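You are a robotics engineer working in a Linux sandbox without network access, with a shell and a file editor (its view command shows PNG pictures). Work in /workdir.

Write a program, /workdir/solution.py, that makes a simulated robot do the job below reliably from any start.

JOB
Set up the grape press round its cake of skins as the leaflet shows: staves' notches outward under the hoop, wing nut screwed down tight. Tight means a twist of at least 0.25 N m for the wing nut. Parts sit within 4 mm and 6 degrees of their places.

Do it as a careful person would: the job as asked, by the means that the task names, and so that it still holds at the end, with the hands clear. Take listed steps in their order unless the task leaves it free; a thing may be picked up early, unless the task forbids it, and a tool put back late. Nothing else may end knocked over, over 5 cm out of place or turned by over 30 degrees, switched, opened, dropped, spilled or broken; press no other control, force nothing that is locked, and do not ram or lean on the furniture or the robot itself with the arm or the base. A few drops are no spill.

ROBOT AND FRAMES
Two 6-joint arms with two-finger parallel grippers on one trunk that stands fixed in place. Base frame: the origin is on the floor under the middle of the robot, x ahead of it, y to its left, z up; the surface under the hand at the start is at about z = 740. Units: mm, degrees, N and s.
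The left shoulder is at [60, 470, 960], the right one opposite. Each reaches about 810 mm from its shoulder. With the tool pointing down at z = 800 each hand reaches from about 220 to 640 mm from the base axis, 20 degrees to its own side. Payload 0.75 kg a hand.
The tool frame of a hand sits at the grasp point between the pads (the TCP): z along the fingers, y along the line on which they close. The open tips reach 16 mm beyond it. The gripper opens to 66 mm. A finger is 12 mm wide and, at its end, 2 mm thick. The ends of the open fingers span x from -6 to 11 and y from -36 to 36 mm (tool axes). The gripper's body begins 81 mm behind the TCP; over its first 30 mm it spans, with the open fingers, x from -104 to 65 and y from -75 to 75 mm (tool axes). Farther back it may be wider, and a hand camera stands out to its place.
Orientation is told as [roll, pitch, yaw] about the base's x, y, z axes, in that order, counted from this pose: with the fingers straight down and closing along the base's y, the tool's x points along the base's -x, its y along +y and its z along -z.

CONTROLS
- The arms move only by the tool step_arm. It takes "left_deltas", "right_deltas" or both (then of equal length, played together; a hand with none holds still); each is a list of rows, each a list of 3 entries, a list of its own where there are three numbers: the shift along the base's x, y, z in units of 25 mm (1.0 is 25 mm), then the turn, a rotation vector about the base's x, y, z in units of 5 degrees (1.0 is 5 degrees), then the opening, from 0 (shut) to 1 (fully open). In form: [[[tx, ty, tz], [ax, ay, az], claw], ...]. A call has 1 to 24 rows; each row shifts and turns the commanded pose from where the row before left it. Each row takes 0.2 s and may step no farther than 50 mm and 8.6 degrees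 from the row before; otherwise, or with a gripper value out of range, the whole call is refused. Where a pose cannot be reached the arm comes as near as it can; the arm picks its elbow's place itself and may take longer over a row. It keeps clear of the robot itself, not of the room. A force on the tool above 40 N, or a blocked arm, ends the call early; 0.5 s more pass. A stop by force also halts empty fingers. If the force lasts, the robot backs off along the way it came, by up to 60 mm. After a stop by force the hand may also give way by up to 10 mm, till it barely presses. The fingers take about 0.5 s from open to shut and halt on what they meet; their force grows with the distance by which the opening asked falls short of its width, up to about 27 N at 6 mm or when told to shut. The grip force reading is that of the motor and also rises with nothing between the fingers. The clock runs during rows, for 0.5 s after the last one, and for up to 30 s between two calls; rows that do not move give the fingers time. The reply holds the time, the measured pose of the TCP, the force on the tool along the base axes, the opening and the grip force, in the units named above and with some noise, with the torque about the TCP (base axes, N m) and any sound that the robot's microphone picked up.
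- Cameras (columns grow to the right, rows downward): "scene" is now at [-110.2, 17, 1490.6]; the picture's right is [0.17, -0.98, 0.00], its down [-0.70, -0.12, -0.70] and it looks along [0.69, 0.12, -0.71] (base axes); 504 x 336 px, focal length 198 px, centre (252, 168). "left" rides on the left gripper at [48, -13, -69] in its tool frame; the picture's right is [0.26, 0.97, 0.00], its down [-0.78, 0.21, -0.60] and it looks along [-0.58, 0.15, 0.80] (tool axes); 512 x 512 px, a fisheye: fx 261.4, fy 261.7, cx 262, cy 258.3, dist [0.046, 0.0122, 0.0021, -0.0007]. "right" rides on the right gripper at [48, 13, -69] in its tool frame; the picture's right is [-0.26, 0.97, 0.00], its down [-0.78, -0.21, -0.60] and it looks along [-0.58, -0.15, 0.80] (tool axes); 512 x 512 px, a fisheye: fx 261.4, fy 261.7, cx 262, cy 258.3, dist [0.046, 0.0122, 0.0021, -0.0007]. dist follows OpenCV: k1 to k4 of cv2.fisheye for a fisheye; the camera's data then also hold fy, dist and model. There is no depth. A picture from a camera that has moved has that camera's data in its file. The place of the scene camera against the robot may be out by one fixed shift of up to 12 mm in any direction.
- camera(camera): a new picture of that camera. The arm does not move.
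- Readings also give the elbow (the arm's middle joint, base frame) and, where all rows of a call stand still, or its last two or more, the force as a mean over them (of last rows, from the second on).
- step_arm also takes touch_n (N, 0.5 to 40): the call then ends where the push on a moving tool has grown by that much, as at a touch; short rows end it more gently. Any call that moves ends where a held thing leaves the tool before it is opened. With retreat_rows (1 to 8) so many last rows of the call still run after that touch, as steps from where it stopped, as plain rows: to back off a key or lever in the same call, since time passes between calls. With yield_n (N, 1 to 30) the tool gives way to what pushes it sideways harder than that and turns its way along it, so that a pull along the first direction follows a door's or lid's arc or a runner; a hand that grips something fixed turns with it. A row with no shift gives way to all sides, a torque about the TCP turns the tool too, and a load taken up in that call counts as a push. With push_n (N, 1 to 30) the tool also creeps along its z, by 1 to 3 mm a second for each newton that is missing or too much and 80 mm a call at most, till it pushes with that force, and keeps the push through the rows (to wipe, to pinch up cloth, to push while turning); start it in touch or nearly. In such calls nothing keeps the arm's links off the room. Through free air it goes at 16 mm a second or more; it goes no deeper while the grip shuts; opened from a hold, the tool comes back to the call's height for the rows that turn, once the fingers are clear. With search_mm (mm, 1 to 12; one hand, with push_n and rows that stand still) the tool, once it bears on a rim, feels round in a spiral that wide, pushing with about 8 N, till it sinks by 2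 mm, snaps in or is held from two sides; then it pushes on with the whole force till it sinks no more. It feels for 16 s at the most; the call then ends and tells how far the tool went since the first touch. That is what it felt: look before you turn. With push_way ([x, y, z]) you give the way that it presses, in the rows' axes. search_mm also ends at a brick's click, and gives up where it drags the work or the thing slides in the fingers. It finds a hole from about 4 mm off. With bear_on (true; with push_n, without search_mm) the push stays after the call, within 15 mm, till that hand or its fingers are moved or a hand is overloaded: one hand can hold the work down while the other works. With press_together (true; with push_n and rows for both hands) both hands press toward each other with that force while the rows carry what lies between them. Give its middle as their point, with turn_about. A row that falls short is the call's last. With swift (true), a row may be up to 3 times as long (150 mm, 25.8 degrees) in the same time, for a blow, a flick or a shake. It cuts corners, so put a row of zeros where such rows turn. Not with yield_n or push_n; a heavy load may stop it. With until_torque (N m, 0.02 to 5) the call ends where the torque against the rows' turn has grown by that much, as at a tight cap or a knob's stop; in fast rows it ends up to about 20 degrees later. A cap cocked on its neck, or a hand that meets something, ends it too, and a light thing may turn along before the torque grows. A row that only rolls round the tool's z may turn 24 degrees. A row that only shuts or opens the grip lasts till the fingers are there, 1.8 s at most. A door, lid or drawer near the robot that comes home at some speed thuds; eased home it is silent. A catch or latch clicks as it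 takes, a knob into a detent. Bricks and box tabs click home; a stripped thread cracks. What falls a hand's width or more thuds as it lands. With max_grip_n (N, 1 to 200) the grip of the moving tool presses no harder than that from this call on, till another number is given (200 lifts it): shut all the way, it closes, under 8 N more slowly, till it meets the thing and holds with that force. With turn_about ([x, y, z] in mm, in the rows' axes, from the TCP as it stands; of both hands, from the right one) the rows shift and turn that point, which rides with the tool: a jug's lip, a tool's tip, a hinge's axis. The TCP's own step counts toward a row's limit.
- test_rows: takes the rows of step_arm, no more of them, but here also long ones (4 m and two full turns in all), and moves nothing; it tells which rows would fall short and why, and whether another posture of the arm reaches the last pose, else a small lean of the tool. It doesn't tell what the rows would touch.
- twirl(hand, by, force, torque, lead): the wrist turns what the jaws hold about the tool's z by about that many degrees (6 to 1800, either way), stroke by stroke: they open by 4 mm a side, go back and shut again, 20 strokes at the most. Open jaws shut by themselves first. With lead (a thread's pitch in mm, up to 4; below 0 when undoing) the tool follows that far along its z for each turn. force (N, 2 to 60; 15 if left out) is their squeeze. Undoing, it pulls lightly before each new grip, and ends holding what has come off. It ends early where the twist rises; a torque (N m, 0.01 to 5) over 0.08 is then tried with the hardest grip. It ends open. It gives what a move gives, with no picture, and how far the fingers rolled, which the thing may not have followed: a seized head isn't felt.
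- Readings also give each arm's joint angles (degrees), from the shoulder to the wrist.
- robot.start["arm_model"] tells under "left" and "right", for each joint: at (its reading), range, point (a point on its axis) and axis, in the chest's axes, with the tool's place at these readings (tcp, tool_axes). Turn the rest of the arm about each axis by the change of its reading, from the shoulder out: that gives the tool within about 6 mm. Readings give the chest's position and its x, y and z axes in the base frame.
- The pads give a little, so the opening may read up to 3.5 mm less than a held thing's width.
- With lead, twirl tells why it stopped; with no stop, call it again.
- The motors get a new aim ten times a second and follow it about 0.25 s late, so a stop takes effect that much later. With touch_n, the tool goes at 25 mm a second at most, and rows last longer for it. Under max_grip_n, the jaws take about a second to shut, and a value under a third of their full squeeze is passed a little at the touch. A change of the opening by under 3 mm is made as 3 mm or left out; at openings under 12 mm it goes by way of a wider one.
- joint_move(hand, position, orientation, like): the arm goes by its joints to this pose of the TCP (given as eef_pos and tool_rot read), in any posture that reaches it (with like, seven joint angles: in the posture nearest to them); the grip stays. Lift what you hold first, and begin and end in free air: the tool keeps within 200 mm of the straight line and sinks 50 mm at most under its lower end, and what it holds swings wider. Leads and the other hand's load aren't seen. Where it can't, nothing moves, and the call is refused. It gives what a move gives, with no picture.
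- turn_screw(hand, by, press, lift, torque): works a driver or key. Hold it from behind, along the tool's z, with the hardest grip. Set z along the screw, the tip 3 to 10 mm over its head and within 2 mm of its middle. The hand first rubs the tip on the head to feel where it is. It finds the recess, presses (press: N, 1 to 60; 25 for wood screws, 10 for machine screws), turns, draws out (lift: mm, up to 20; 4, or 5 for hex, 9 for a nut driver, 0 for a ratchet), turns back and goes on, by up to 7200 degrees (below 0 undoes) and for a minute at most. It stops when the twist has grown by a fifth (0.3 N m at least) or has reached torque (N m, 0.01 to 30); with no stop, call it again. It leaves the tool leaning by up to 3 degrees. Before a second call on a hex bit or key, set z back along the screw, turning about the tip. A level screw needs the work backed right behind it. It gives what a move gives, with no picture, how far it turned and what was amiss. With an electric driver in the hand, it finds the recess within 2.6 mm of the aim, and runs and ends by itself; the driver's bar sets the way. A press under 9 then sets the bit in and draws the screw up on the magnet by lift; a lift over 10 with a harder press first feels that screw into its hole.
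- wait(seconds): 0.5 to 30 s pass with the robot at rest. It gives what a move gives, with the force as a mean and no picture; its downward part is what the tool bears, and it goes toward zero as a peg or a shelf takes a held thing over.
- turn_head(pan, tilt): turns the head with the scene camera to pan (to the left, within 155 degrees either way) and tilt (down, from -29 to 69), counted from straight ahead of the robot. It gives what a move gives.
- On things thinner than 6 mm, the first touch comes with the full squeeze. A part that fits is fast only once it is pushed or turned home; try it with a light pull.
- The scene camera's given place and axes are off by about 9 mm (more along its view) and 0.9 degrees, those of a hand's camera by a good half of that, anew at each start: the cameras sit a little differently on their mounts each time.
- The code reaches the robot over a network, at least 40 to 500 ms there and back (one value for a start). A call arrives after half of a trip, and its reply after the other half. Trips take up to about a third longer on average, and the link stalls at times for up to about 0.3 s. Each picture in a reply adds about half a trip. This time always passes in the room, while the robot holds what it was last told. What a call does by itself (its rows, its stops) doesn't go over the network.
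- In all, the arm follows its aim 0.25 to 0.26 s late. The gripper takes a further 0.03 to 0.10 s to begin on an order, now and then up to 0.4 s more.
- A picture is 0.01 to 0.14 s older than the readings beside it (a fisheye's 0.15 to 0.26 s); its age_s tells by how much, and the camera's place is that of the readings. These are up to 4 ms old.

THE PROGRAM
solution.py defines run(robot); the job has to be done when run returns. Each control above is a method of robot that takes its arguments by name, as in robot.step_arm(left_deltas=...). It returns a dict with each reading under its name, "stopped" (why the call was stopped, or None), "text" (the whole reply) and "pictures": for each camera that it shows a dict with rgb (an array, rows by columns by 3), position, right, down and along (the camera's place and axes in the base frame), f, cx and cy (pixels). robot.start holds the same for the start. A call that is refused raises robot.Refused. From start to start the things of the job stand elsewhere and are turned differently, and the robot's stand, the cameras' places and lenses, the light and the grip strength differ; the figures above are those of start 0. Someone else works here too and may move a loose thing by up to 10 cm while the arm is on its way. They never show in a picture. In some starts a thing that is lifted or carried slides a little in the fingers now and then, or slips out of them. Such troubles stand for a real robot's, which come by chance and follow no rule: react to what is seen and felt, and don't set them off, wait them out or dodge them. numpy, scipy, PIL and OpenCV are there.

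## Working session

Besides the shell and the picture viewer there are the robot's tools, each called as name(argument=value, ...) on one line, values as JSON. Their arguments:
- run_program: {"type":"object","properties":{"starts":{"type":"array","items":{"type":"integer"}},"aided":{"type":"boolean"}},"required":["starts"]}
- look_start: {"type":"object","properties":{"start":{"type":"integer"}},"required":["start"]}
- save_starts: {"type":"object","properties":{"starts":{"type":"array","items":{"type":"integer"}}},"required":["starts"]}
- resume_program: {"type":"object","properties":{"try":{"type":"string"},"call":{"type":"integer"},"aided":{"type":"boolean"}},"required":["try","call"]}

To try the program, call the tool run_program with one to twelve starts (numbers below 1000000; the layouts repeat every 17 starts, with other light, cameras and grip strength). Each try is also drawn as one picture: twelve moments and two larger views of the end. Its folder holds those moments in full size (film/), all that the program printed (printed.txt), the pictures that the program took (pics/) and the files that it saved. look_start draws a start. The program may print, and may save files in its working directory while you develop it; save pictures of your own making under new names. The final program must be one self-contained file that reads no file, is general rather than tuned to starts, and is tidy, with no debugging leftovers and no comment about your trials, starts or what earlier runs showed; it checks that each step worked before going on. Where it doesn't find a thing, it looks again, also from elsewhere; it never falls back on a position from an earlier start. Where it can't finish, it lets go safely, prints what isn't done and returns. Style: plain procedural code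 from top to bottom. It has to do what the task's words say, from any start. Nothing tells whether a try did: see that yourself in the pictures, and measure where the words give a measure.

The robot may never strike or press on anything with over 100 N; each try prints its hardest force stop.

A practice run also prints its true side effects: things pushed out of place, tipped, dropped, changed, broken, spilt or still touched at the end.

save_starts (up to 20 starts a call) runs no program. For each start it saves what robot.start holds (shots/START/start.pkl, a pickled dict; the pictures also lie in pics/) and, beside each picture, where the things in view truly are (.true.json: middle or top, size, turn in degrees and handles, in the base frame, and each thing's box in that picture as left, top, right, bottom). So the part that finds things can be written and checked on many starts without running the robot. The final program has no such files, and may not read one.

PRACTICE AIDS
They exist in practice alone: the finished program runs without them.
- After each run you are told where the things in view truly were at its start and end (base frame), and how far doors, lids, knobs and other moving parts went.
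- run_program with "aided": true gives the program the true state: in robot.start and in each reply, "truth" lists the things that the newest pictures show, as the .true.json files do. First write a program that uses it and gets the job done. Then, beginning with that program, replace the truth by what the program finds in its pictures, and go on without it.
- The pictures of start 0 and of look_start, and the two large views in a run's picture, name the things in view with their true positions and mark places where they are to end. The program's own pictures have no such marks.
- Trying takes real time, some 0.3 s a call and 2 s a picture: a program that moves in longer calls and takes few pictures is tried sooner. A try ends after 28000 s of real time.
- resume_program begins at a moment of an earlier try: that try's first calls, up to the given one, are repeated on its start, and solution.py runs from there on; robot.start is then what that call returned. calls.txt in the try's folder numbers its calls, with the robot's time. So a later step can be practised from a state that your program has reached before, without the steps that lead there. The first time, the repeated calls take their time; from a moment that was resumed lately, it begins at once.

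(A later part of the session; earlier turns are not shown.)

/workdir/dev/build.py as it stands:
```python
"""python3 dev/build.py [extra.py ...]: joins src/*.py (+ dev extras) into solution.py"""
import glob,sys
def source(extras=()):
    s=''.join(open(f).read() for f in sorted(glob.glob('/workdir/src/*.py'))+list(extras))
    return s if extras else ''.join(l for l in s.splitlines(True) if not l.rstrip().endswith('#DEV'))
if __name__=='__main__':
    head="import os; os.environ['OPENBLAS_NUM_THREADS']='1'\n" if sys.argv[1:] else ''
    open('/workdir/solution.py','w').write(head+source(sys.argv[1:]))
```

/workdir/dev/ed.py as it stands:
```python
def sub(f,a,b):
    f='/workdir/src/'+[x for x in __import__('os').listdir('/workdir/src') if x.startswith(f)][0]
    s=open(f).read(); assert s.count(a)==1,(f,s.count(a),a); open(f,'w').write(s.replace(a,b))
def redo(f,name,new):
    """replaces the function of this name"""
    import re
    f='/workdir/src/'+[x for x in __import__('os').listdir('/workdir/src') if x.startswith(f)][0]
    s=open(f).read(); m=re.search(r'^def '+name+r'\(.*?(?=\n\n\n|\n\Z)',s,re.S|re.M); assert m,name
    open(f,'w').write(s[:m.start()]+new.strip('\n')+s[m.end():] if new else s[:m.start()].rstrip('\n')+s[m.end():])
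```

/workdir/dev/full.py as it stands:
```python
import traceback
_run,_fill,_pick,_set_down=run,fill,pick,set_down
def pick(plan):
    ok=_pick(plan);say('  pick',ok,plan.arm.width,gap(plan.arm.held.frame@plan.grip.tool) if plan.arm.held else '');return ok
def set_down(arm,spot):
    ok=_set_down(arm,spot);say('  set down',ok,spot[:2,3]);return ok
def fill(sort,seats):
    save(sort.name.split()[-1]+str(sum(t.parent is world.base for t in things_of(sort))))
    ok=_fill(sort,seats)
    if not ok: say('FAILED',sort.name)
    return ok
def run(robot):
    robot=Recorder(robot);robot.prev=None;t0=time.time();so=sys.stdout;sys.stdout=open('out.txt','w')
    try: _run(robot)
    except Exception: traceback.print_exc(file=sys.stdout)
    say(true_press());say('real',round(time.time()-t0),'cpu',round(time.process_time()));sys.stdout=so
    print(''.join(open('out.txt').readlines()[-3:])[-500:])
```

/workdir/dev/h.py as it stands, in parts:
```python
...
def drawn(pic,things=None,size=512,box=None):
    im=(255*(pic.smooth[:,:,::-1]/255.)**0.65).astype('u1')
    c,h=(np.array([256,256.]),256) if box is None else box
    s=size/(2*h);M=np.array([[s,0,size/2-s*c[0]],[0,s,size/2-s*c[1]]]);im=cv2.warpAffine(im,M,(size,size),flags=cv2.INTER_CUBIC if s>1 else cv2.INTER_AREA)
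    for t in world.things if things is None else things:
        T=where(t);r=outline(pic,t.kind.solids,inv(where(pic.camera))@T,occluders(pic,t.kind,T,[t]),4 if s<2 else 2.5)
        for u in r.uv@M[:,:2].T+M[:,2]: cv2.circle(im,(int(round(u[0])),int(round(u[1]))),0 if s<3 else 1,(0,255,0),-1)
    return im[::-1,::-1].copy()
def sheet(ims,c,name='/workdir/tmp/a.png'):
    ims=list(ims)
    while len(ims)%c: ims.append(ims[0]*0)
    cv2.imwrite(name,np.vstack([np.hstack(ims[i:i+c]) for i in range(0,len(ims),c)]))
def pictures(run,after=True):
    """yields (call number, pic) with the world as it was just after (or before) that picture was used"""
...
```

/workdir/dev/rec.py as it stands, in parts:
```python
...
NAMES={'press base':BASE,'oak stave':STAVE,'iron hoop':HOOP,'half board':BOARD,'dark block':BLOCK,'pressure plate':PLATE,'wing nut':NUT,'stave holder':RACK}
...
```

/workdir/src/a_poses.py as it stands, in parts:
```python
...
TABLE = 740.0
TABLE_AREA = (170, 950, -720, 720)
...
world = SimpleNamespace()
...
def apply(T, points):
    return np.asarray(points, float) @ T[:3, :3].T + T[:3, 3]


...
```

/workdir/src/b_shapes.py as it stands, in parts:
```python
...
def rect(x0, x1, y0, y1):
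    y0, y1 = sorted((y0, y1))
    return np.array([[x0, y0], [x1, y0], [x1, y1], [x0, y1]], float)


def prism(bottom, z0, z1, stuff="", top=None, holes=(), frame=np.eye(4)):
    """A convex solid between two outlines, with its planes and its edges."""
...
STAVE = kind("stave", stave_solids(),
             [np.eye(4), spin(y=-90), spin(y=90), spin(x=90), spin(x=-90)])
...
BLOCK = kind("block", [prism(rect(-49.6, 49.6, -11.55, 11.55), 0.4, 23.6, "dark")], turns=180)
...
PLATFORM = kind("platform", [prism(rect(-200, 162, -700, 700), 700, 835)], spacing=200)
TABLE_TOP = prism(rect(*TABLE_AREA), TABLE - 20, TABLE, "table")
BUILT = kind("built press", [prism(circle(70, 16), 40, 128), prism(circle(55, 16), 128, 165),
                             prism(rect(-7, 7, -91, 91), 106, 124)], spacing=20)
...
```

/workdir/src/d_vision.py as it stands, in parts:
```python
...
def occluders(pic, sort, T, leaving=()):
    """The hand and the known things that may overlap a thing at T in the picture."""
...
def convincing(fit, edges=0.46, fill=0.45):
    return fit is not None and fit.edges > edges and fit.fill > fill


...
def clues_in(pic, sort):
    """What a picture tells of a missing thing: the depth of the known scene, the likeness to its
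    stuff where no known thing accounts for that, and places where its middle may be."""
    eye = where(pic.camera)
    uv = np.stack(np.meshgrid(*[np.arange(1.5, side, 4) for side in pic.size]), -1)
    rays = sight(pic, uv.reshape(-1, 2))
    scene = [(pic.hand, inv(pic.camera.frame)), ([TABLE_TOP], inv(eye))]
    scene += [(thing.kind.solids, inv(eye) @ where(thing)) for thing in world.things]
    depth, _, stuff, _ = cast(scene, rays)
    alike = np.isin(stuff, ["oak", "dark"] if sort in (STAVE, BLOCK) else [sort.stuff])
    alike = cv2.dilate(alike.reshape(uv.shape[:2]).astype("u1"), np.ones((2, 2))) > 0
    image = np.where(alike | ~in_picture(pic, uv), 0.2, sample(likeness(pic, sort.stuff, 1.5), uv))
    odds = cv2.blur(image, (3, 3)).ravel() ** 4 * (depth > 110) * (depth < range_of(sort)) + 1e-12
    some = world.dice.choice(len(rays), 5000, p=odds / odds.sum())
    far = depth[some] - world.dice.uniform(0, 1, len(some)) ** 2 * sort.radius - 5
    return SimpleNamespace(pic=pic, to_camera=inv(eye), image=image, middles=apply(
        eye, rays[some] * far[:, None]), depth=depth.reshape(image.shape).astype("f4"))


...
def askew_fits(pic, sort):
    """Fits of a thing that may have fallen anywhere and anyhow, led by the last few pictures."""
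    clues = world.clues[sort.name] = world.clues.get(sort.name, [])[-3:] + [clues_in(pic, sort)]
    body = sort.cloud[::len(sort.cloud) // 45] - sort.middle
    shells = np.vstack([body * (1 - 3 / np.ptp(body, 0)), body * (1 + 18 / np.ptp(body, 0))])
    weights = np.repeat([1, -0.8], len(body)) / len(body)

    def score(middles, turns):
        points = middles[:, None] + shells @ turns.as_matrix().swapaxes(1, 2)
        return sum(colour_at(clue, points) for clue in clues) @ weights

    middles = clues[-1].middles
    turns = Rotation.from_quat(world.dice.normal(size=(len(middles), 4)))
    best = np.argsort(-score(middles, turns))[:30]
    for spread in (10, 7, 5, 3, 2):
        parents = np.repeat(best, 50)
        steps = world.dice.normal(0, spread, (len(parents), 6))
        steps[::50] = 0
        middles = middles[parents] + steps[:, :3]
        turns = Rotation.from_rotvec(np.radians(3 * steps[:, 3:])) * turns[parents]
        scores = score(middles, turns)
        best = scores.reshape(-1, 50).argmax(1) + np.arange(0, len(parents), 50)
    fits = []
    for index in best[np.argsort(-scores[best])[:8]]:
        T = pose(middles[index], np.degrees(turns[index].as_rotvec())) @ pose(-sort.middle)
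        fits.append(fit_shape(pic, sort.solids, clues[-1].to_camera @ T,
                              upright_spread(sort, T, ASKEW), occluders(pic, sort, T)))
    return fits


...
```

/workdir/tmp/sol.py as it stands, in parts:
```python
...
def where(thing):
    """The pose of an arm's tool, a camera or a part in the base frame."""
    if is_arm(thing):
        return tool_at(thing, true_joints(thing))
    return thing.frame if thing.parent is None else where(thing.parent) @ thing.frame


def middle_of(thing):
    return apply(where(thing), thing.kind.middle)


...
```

```bash
cd /workdir; ls runs | tail -60 | tr '\n' ' '; echo; head -70 runs/033_start44/out.txt | cut -c1-200; cat dev/lg.py
```

```text
012_start20 012_start21 012_start22 013_start23 013_start24 013_start25 013_start26 013_start27 013_start28 013_start29 013_start30 013_start31 013_start32 013_start33 014_start19 015_start19 016_start19 017_start19 018_start19 019_start19 020_start19 021_start19 022_start19 023_start19 024_start19 025_start19 026_start19 027_start19 028_start19 029_start19 030_start19 031_start19 032_start17 032_start18 032_start20 032_start21 033_start34 033_start37 033_start38 033_start39 033_start40 033_start41 033_start44 033_start48 034_start51 034_start52 034_start53 034_start57 034_start59 034_start60 034_start61 034_start62 034_start63 034_start64 034_start66 034_start67 035_start62 036_start62 x007a x007b 
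[35 121s] checkpoint stave0
[35 121s] stave left 7 lean 40.0 turn 0 cost 3.2  [514.6 397.7 791.2]
[51 153s]   pick True 5.8 [-0.5  0.1 -0.1 -0.  -0.6 -0.4]
[63 188s]   entry -1 1 [-0.2  4.4 12. ] [ 1.4  1.4 10.9] [ 0.5 -2.3  8.4] [ 7.5 -4.8 -0.7] felt 5.3 True [0.2 0.4 3.5]
[66 193s]   seated? [-0.1  0.1  0.7 -0.3 -0.3  0.8] ('true-base', array([60., 10., 77.]), 10.0, 0, 'est', array([60.2,  9.4, 77.8]))
[66 193s] checkpoint stave1
[66 193s] stave right 7 lean 40.0 turn 0 cost 2.7  [313.6  30.2 790.9]
[85 231s]   pick True 5.8 [ 0.7 -0.1 -1.1 -0.2 -0.1 -0. ]
[96 257s]   entry 1 1 [-0.4 -5.7 13.9] [ 0.1  0.5 10.1] [0.1 1.8 8.7] [ 8.4  7.1 -1.2] felt 2.4 True [ 0.1 -0.2  1.7]
[99 263s]   seated? [ 0.2 -0.3  0.7  0.1 -0.  -0.3] ('true-base', array([ 50., -36.,  77.]), -35.0, 0, 'est', array([ 50. , -35.6,  77.7]))
[99 263s] checkpoint stave2
[99 263s] stave left 7 lean 30.0 turn 0 cost 3.2  [491.5 244.3 791.3]
[115 296s]   pick True 2.7 [10.8 -2.8 -1.8  3.3 -9.7 -3.3]
[131 320s]   LOST
[139 339s] stave left 7 lean 20.0 turn 0 cost 3.7  [440.2 461.  791. ]
[152 361s]   pick True 5.8 [ 0.3  0.  -1.2 -0.4 -0.2 -0.3]
[171 396s]   entry -1 1 [-0.9  6.  13.4] [-1.   0.1 12.4] [ 0.2 -1.4  7.5] [ 6.6 -5.7 -1.1] felt 3.8 True [0.  0.3 3.9]
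[174 400s]   seated? [ 0.5 -0.1  0.6 -0.2  0.  -0.1] ('true-base', array([36., 49., 77.]), 55.0, 0, 'est', array([35.6, 50.4, 77.6]))
[174 400s] checkpoint stave3
[174 400s] stave left 7 lean 50.0 turn 0 cost 5.0  [656.7 226.4 791. ]
[188 422s]   pick True 5.8 [ 3.   0.3  0.8 -2.  -1.6 -1.4]
[200 453s]   entry 1 0.6 [ 1.  -1.9 15. ] [ 3.6  2.9 18. ] [ 3.6  4.7 17.9] [ 3.4 -7.4  3.9] felt 17.9 True [ 1.9  2.9 18.3]
[211 472s]   entry 1 0.6 [-1.1 -3.8 15.1] [ 0.7  1.1 17.2] [ 2.1  4.2 18.2] [ 3.1 -7.5  2.4] felt 18.2 True [ 1.8  3.6 18.4]
[224 496s]   entry -1 1 [-0.2  9.2 14.7] [-2.   4.3 14.5] [ 2.3  3.8 18.5] [ 3.7 -5.6  2.4] felt 18.5 True [ 2.3  4.4 18.3]
[234 515s]   entry -1 0.6 [ 0.7  9.6 15.5] [-0.8  4.  15. ] [ 2.2  3.3 17.6] [ 0.8 -1.7  3.6] felt 17.6 True [ 2.   3.8 18.2]
[262 548s]   entry 1 0 [ 2.4  1.2 18.3] [-2.8  2.4  6.3] felt 18.3 True [ 2.   1.  18.4]
[273 568s]   entry 1 0.6 [-1.  -4.1 15.4] [ 4.7  0.7 18.3] [ 4.9  2.4 18.1] [ 1.9 -3.5 -0.2] felt 18.1 True [ 5.1  0.7 18.5]
[283 586s]   entry 1 0.6 [-0.6 -2.4 15.4] [ 1.5  0.8 17.2] [ 1.3  4.9 16.2] [ 2.4 -6.5  3.2] felt 16.2 True [-0.6 -6.  15.3]
[292 605s]   entry -1 1 [-0.9  8.  13.2] [-1.4  2.7 12.5] [ 0.7  1.3 16.1] [ 2.1 -6.   2.1] felt 16.1 True [-0.1 -0.1 16.5]
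[301 623s]   entry -1 0.6 [-0.1  8.4 14.9] [-0.4  3.6 15.3] [ 1.4  2.7 16.9] [ 2.6 -5.9  2.4] felt 16.9 True [ 0.6  1.8 17. ]
[311 636s]   entry 1 0 [ 2.1  2.3 17.5] [-3.8  5.1  6.5] felt 17.5 True [ 0.2  0.  17.2]
[322 657s]   before release [0.1 1.7 4.9 0.3 0.  0.1] [1.2 0.4 4.8]
[325 661s]   set down True [266. -30.]
[325 661s] stave right 7 lean 30.0 turn 0 cost 3.4  [268.  -31.2 791. ]
[342 694s]   pick True 5.8 [-0.4 -0.1  0.5  0.  -0.  -0.2]
[352 717s]   entry 1 1 [-0.2 -6.3 13.7] [-0.4 -0.9  9.5] [0.7 0.6 5.5] [ 3.9  5.4 -1.3] felt 2.0 True [-0.  -0.9  1.4]
[355 722s]   seated? [ 0.2  0.   0.7  0.4 -0.1  0.5] ('true-base', array([ 10., -60.,  77.]), -80.0, 0, 'est', array([ 10.3, -60.5,  77.7]))
[355 722s] checkpoint stave4
[355 722s] stave left 7 lean 40.0 turn 0 cost 2.7  [322.1 434.8 791. ]
[370 752s]   pick True 5.8 [-0.5  0.6  0.7  0.6 -0.4 -0.2]
[381 780s]   entry -1 1 [-0.9  6.7 11.7] [-0.4  1.8 10.2] [-1.  -1.1  7. ] [-1.8  2.8  1. ] felt 0.5 True [-0.8  1.4  0.3]
[384 785s]   seated? [ 0.   0.1 -0.1 -0.8 -1.3  0.6] ('true-base', array([-10.,  60.,  77.]), 100.0, 0, 'est', array([-10.3,  60.4,  76.9]))
[384 785s] checkpoint stave5
[384 785s] stave left 7 lean 30.0 turn 0 cost 2.6  [525.4 194.7 790.8]
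[389 798s]   pick False 28.8 
[452 1015s] stave left 38 lean 100.0 turn 0 cost 22.5 stop [240.6 375.1 745.6]
[467 1060s]   pick True 36.9 [ 0.2  0.1  0.4 -0.7 -0.2  0.8]
[474 1079s]   before release [ 1.6  1.   0.3 -0.   0.  -0.3] [-0.9  0.6  1.3]
[477 1083s]   set down True [343.9 107.4]
[528 1241s] stave left 38 lean 50.0 turn 0 cost 11.6 stop [295.2  90.4 746. ]
[531 1262s]   pick False 59.8 
[582 1410s] stave left 38 lean 100.0 turn 0 cost 26.0 stop [498.9 253.7 745.2]
[596 1445s]   pick False 0.0 [ 0.4  0.  -0.5 -0.   0.1 -0. ]
[596 1445s]   LOST
[662 1656s] stave left 38 lean 50.0 turn 0 cost 11.6 stop [294.8  90.7 745.8]
[667 1681s]   pick False 59.8 
[667 1681s] stave right 38 lean 50.0 turn 0 cost 12.2 stop [294.8  90.7 745.8]
[672 1708s]   pick False 60.0 
[672 1708s] stave right 38 lean 60.0 turn 0 cost 13.6 stop [294.8  90.7 745.8]
[688 1740s]   pick True 36.8 [-0.9 -0.2  0.7 -0.1 -0.1 -0.1]
[694 1755s]   before release [ -1.2 -12.4  62.4  -2.5  -0.6  -2.1] [1.1 4.7 1. ]
[697 1760s]   set down False [296. -90.]
[759 1973s] stave left 38 lean 80.0 turn 0 cost 17.1 stop [501.1 267.7 745.5]
[773 2005s]   pick True 36.8 [ 0.4  0.1 -0.1 -0.9  0.4 -0.2]
[779 2023s]   before release [-2.3 -7.3 33.1 -1.3 -1.1  0.7] [-0.6  3.6  3.3]
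[782 2028s]   set down False [296.  30.]
[846 2242s] stave left 38 lean 60.0 turn 0 cost 13.2 stop [320.1 102.4 745.8]
[864 2278s]   pick True 36.9 [ 0.8  0.3  0.1  1.1 -1.4  1.5]
[873 2297s]   before release [ 0.2 -0.8  1.7 -0.2 -0.1 -0. ] [ 0.1 -1.4  1.5]
[876 2301s]   set down True [476. 240.]
"""lg.py run lo hi: calls"""
from h import *
L=load(sys.argv[1]);n=None
first=[k['n'] for nm,k,r in L if nm=='world'][0];n=first-(L[1][0]!='world')
for nm,k,r in L[1:]:
    if nm=='world': continue
    n+=1
    if int(sys.argv[2])<=n<=int(sys.argv[3]):
        s='left' if 'left_deltas' in k or k.get('camera')=='left' or k.get('hand')=='left' else 'right'
        if nm=='camera': print(n,'cam',s[0]);continue
        rows=k.get(s+'_deltas',[])
        print(n,s[0],len(rows),f"o{rows[-1][2]*66:.0f}",'w',r[s+'_grip_width'],r[s+'_eef_pos'],r[s+'_contact_force'],r['stopped'] or '', 'OOR' if 'out of reach' in r['text'] else '',[l for l in r['text'].split('\n') if 'sound' in l] or '')
```

```bash
cd /workdir/dev; cat > ask.py <<'EOF'
"""ask.py run lo hi kind: replays pictures through askew_fits"""
from h import *
run,lo,hi=sys.argv[1],int(sys.argv[2]),int(sys.argv[3]);sort=getattr(sol,sys.argv[4]);clues={}
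for n,get in pictures(run):
    if not lo<=n<=hi: continue
    pic=get();world.clues=clues;tr=[t for t in world.robot.truth or [] if NAMES.get(t['name']) is sort]
    odd=[t for t in tr if t['tilt']>8]
    world.things=[t for t in world.things if not(t.kind is sort and t.parent is None and (where(t)[2,2]<.9 or any(norm(middle_of(t)-o['centre'])<45 for o in odd)))]
    t0=time.process_time();fits=askew_fits(pic,sort);dt=time.process_time()-t0
    out=[]
    for f in sorted(filter(None,fits),key=lambda f:-f.merit)[:3]:
        T=where(pic.camera)@f.view;m=apply(T,sort.middle);d=min([norm(m-t['centre']) for t in tr],default=-1)
        out.append(f"{m.round()} t{np.degrees(np.arccos(T[2,2])):.0f} d{d:.0f} e{f.edges:.2f} f{f.fill:.2f} m{f.merit:.0f}"+('*' if convincing(f,.56) else ''))
    eye=where(pic.camera)[:3,3]
    print(n,f'{dt:.1f}s',[(np.array(t['centre']).round(),t['tilt'],round(norm(eye-t['centre']))) for t in odd],' | '.join(out))
EOF
python3 ask.py 033:44 132 452 STAVE 2>&1 | awk 'NR<6 || $1>380' | sed 's/array//g' | cut -c1-260
```

```text
136 0.3s [(([242., 374., 746.]), 90, 298), (([500., 252., 746.]), 90, 249), (([549., 173., 763.]), 118, 263)] [489. 228. 788.] t45 d50 e0.57 f0.96 m46* | [468. 238. 781.] t29 d49 e0.51 f0.96 m28 | [461. 245. 787.] t34 d57 e0.47 f0.95 m26
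139 0.4s [(([242., 374., 746.]), 90, 316), (([500., 252., 746.]), 90, 211), (([549., 173., 763.]), 118, 243)] [499. 253. 748.] t84 d2 e0.85 f0.89 m98* | [499. 253. 747.] t84 d2 e0.85 f0.89 m98* | [499. 253. 747.] t84 d2 e0.85 f0.89 m97*
143 0.4s [(([242., 374., 746.]), 90, 242), (([500., 252., 746.]), 90, 301), (([549., 173., 763.]), 118, 368)] [502. 253. 745.] t90 d3 e0.80 f0.83 m72* | [502. 253. 745.] t90 d3 e0.80 f0.83 m71* | [502. 253. 745.] t90 d2 e0.78 f0.82 m71*
145 0.5s [(([242., 374., 746.]), 90, 221), (([500., 252., 746.]), 90, 284), (([549., 173., 763.]), 118, 356)] [502. 253. 744.] t90 d3 e0.79 f0.86 m57* | [502. 254. 745.] t90 d3 e0.77 f0.86 m56* | [502. 254. 745.] t89 d3 e0.76 f0.86 m55*
147 0.5s [(([242., 374., 746.]), 90, 209), (([500., 252., 746.]), 90, 274), (([549., 173., 763.]), 118, 348)] [502. 254. 743.] t87 d4 e0.77 f0.85 m46* | [502. 254. 743.] t87 d4 e0.77 f0.85 m42* | [501. 253. 749.] t86 d4 e0.67 f0.93 m28*
381 0.5s [(([242., 374., 746.]), 90, 389), (([500., 252., 746.]), 90, 249), (([550., 175., 762.]), 118, 219)] [549. 178. 767.] t61 d6 e0.60 f0.93 m62* | [536. 156. 781.] t150 d31 e0.51 f0.90 m29 | [541. 156. 794.] t147 d38 e0.47 f0.86 m18
384 0.5s [(([242., 374., 746.]), 90, 412), (([500., 252., 746.]), 90, 285), (([550., 175., 762.]), 118, 256)] [548. 179. 765.] t61 d5 e0.63 f0.94 m56* | [550. 181. 763.] t59 d6 e0.66 f0.96 m55* | [526. 155. 803.] t155 d52 e0.55 f0.94 m30
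389 0.5s [(([242., 374., 746.]), 90, 354), (([500., 252., 746.]), 90, 210), (([550., 175., 762.]), 118, 190)] [508. 220. 777.] t42 d45 e0.46 f0.88 m30 | [503. 223. 788.] t146 d51 e0.36 f0.93 m13 | [546. 181. 773.] t122 d14 e0.36 f0.74 m13
392 0.5s [(([242., 374., 746.]), 90, 301), (([500., 252., 746.]), 90, 187), (([550., 175., 762.]), 118, 219)] [499. 253. 747.] t84 d2 e0.87 f0.93 m91* | [550. 180. 765.] t113 d6 e0.64 f0.84 m74* | [551. 176. 761.] t121 d2 e0.64 f0.74 m46*
395 0.6s [(([242., 374., 746.]), 90, 376), (([500., 252., 746.]), 90, 181), (([550., 175., 762.]), 118, 186)] [550. 179. 764.] t56 d5 e0.81 f0.86 m105* | [551. 179. 763.] t55 d4 e0.81 f0.87 m103* | [550. 179. 765.] t56 d5 e0.70 f0.66 m72*
398 0.5s [(([242., 374., 746.]), 90, 283), (([500., 252., 746.]), 90, 284), (([550., 175., 762.]), 118, 344)] [551. 178. 762.] t126 d3 e0.81 f0.89 m55* | [550. 179. 763.] t62 d4 e0.75 f0.86 m50* | [548. 185. 767.] t128 d11 e0.73 f0.85 m45*
401 0.5s [(([242., 374., 746.]), 90, 403), (([500., 252., 746.]), 90, 205), (([550., 175., 762.]), 118, 194)] [550. 178. 764.] t59 d4 e0.84 f0.90 m104* | [551. 179. 765.] t114 d5 e0.83 f0.90 m102* | [551. 178. 764.] t59 d4 e0.84 f0.89 m102*
406 0.5s [(([242., 374., 746.]), 90, 717), (([500., 252., 746.]), 90, 590), (([550., 175., 762.]), 118, 525)] [ 451. -723.  740.] t114 d714 e0.45 f0.44 m6 | [ 446. -709.  749.] t69 d699 e0.33 f0.49 m1 | [ 446. -707.  750.] t109 d697 e0.31 f0.33 m-0
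409 0.5s [(([242., 374., 746.]), 90, 527), (([500., 252., 746.]), 90, 422), (([550., 175., 762.]), 118, 373)] [259.   2. 787.] t69 d236 e0.02 f0.01 m-9 | [285. -53. 804.] t81 d212 e0.03 f0.01 m-17 | [265.  26. 778.] t93 d226 e0.05 f0.01 m-18
412 0.5s [(([242., 374., 746.]), 90, 681), (([500., 252., 746.]), 90, 625), (([550., 175., 762.]), 118, 581)] [ 194. -333.  759.] t94 d440 e0.74 f0.64 m83* | [ 194. -317.  758.] t90 d429 e0.72 f0.71 m82* | [ 194. -333.  758.] t94 d440 e0.73 f0.63 m82*
416 0.5s [(([242., 374., 746.]), 90, 182), (([500., 252., 746.]), 90, 357), (([550., 175., 762.]), 118, 422)] [195. 411. 783.] t167 d71 e0.45 f0.57 m10 | [193. 411. 785.] t14 d73 e0.36 f0.61 m8 | [192. 415. 787.] t167 d76 e0.40 f0.47 m5
420 0.5s [(([242., 374., 746.]), 90, 228), (([500., 252., 746.]), 90, 281), (([550., 175., 762.]), 118, 328)] [501. 253. 744.] t90 d3 e0.84 f0.92 m101* | [501. 253. 744.] t90 d3 e0.84 f0.92 m100* | [497. 256. 747.] t91 d4 e0.75 f0.85 m76*
424 0.5s [(([242., 374., 746.]), 90, 978), (([500., 252., 746.]), 90, 889), (([550., 175., 762.]), 118, 829)] [ 197. -313.  759.] t96 d424 e0.70 f0.59 m14* | [ 206. -313.  768.] t85 d417 e0.62 f0.75 m12* | [ 208. -333.  759.] t95 d430 e0.48 f0.57 m10
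429 0.5s [(([242., 374., 746.]), 90, 370), (([500., 252., 746.]), 90, 284), (([550., 175., 762.]), 118, 265)] [500. 255. 744.] t90 d3 e0.83 f0.93 m87* | [499. 253. 746.] t91 d2 e0.83 f0.91 m86* | [499. 253. 746.] t91 d2 e0.83 f0.90 m85*
435 0.5s [(([242., 374., 746.]), 90, 635), (([500., 252., 746.]), 90, 468), (([550., 175., 762.]), 118, 396)] [391. 238. 772.] t85 d113 e0.46 f0.62 m4 | [388. 265. 769.] t102 d115 e0.36 f0.63 m-1 | [400. 253. 762.] t91 d101 e0.30 f0.65 m-2
440 0.5s [(([242., 374., 746.]), 90, 344), (([500., 252., 746.]), 90, 368), (([550., 175., 762.]), 118, 436)] [527. 365. 768.] t105 d118 e0.04 f0.02 m-7 | [545. 355. 766.] t115 d114 e0.05 f0.01 m-10 | [540. 363. 762.] t73 d119 e0.04 f0.01 m-11
445 0.5s [(([242., 374., 746.]), 90, 452), (([500., 252., 746.]), 90, 349), (([550., 175., 762.]), 118, 309)] [493. 218. 763.] t120 d39 e0.44 f0.91 m9 | [485. 214. 764.] t48 d45 e0.41 f0.90 m7 | [492. 227. 759.] t73 d29 e0.38 f0.97 m7
448 0.5s [(([242., 374., 746.]), 90, 541), (([500., 252., 746.]), 90, 370), (([550., 175., 762.]), 118, 302)] [377. 136. 785.] t120 d106 e0.80 f0.48 m10* | [378. 141. 780.] t123 d108 e0.82 f0.50 m10* | [377. 133. 786.] t59 d105 e0.58 f0.68 m10*
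452 0.5s [(([242., 374., 746.]), 90, 386), (([500., 252., 746.]), 90, 320), (([550., 175., 762.]), 118, 300)] [481. 220. 768.] t71 d44 e0.48 f0.97 m24 | [483. 200. 771.] t46 d60 e0.49 f0.97 m21 | [483. 224. 766.] t71 d39 e0.47 f0.96 m20
```

```bash
cd /workdir/dev; cat pn.py; python3 - <<'EOF'
from h import *
ims=[]
for n,get in pictures('033:44'):
    if n in (412,448,395,136):
        pic=get();ims.append(drawn(pic));print(n,world.table_edge)
sheet(ims,2)
EOF
```

```text
"""pn.py half cols size run:start,n,n ...: chosen pictures with the estimates"""
from h import *
a=sys.argv;z,c,size=map(int,a[1:4]);ims=[]
for spec in a[4:]:
    run,*ns=spec.split(',')
    for n,get in pictures(run):
        if str(n) in ns:
            pic=get();h=pic.arm.held
            im=drawn(pic,None,size,None if z==256 else (pixel(pic,apply(inv(where(pic.camera)),apply(where(h),(0,0,30)) if h and h.kind is STAVE else middle_of(h) if h else apply(where(pic.arm),PAD))),z));cv2.putText(im,f'{run} {n}',(3,14),0,.5,(255,255,0));ims.append(im)
sheet(ims,min(c,len(ims)))
136 211.0
395 211.0
412 211.0
448 211.0
```

View /workdir/tmp/a.png

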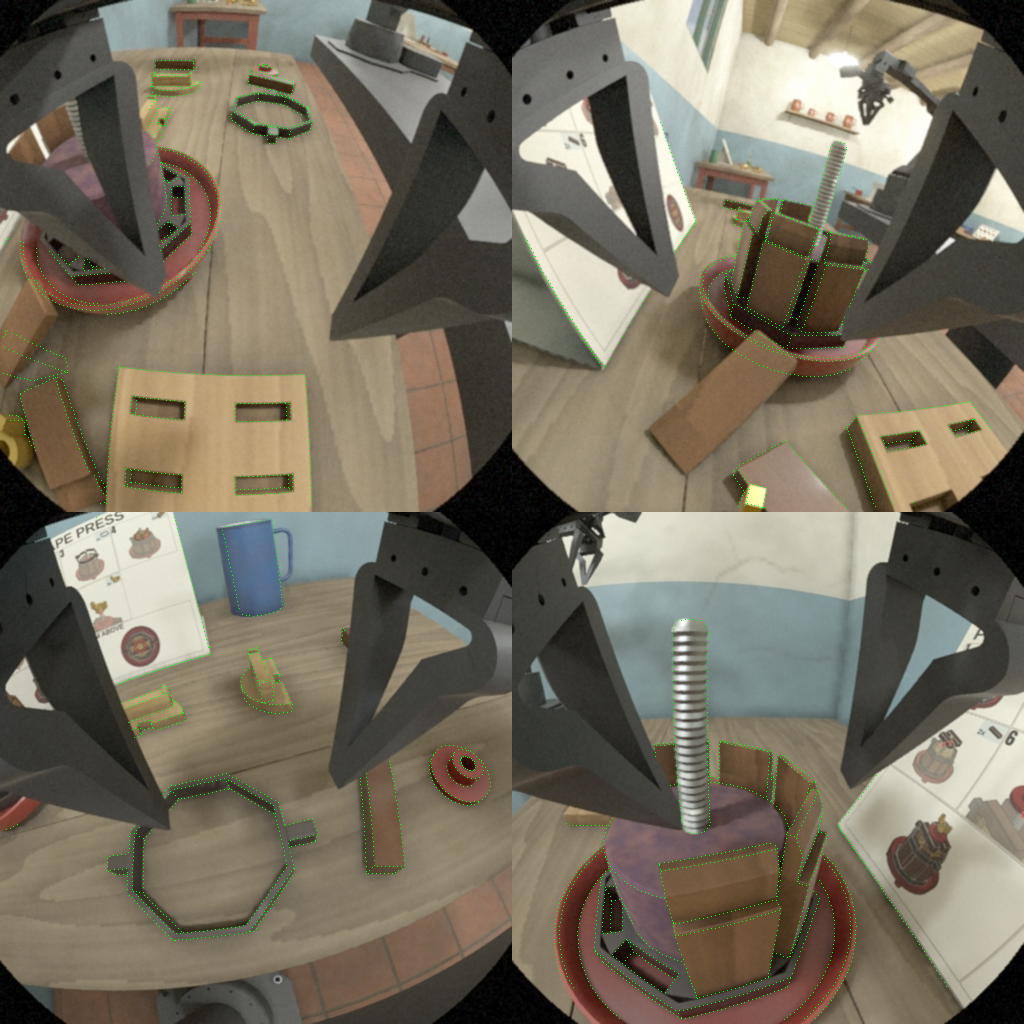

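```bash
cd /workdir/dev; cat > e40.py <<'EOF'
from ed import *
sub('b','TABLE_TOP = prism(rect(*TABLE_AREA), TABLE - 20, TABLE, "table")\n','')
sub('d','''    scene = [(pic.hand, inv(pic.camera.frame)), ([TABLE_TOP], inv(eye))]
''','''    table = prism(rect(world.table_edge, *TABLE_AREA[1:]), TABLE - 20, TABLE, "table")
    scene = [(pic.hand, inv(pic.camera.frame)), ([table], inv(eye))]
''')
sub('d','''    alike = np.isin(stuff, ["oak", "dark"] if sort in (STAVE, BLOCK) else [sort.stuff])
''','''    alike = np.isin(stuff, ["", "oak", "dark"] if sort in (STAVE, BLOCK) else ["", sort.stuff])
''')
sub('d','''occluders(pic, sort, T)))
    return fits
''','''occluders(pic, sort, T)))
    return [fit for fit in fits if fit and fit.merit > 30]
''')
EOF
python3 e40.py; python3 ask.py 033:44 380 452 STAVE 2>&1 | sed 's/array//g' | sed 's/\[(.*)\]//' | cut -c1-200; cd ..; time python3 dev/mock.py 3 2>&1 | tail -8
```

```text
381 0.3s  [499. 257. 747.] t91 d5 e0.79 f0.88 m100* | [501. 254. 748.] t83 d3 e0.67 f0.85 m69* | [500. 256. 748.] t80 d4 e0.61 f0.87 m65*
384 0.4s  
389 0.5s  
392 0.5s  [499. 253. 747.] t84 d2 e0.87 f0.93 m91* | [550. 180. 765.] t113 d6 e0.64 f0.84 m74* | [551. 176. 761.] t121 d2 e0.64 f0.74 m46*
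395 0.5s  [550. 179. 765.] t56 d5 e0.82 f0.86 m108* | [550. 179. 764.] t56 d5 e0.81 f0.86 m106* | [550. 179. 764.] t56 d4 e0.82 f0.87 m103*
398 0.5s  [551. 178. 762.] t126 d3 e0.81 f0.89 m55* | [550. 179. 763.] t62 d4 e0.75 f0.86 m50* | [547. 184. 767.] t127 d11 e0.76 f0.85 m49*
401 0.5s  [550. 178. 764.] t59 d4 e0.84 f0.90 m103* | [547. 176. 758.] t115 d5 e0.63 f0.95 m87* | [551. 175. 759.] t66 d3 e0.60 f0.96 m78*
406 0.5s  
409 0.5s  
412 0.5s  
416 0.5s  
420 0.5s  [277. 350. 797.] t22 d66 e0.45 f0.98 m34
424 0.5s  [ 315. -684.  796.] t139 d693 e0.55 f0.64 m31
429 0.5s  [500. 255. 744.] t90 d3 e0.83 f0.93 m87* | [499. 253. 746.] t91 d2 e0.83 f0.91 m86* | [499. 253. 746.] t91 d2 e0.83 f0.90 m85*
435 0.5s  
440 0.5s  
445 0.5s  
448 0.5s  
452 0.5s  
[361 0s] wing nut left 32.2 lean 40.0 turn 0 cost 2.9  [593. 170. 757.]
[374 0s]   aligned [-0. -0. 14. -0.  0. -0.] [0.2 0.2 0.1] [ 0.  0.  0.  0. -0.  0.]
[375 0s]   pressed [-0.   0.1 -2.   0.1  0.  -0. ] [0.2 0.2 0.1] [ 0.  0.  0.  0. -0.  0.]
[377 0s]   seated? [-0.  0.  0.  0.  0.  0.] None
[491 0s]     twist 0.5 150.0 [ 0.2 -0.3  0.4]
[495 0s]   tight right 18 -0.2
[505 0s]   blocks [ 0.4  0.  -0. ] [ 0.4  0.  -0. ]
The press is set up.
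real	2m14.689s
user	2m12.967s
sys	0m0.894s
```

```bash
cd /workdir; python3 dev/build.py dev/rec.py dev/full.py; rm -rf tmp/src_037; cp -r src tmp/src_037; df -h . | tail -1; du -sh runs
```

```text
/dev/vda        252G   13G   69G  15% /
11G	runs
```

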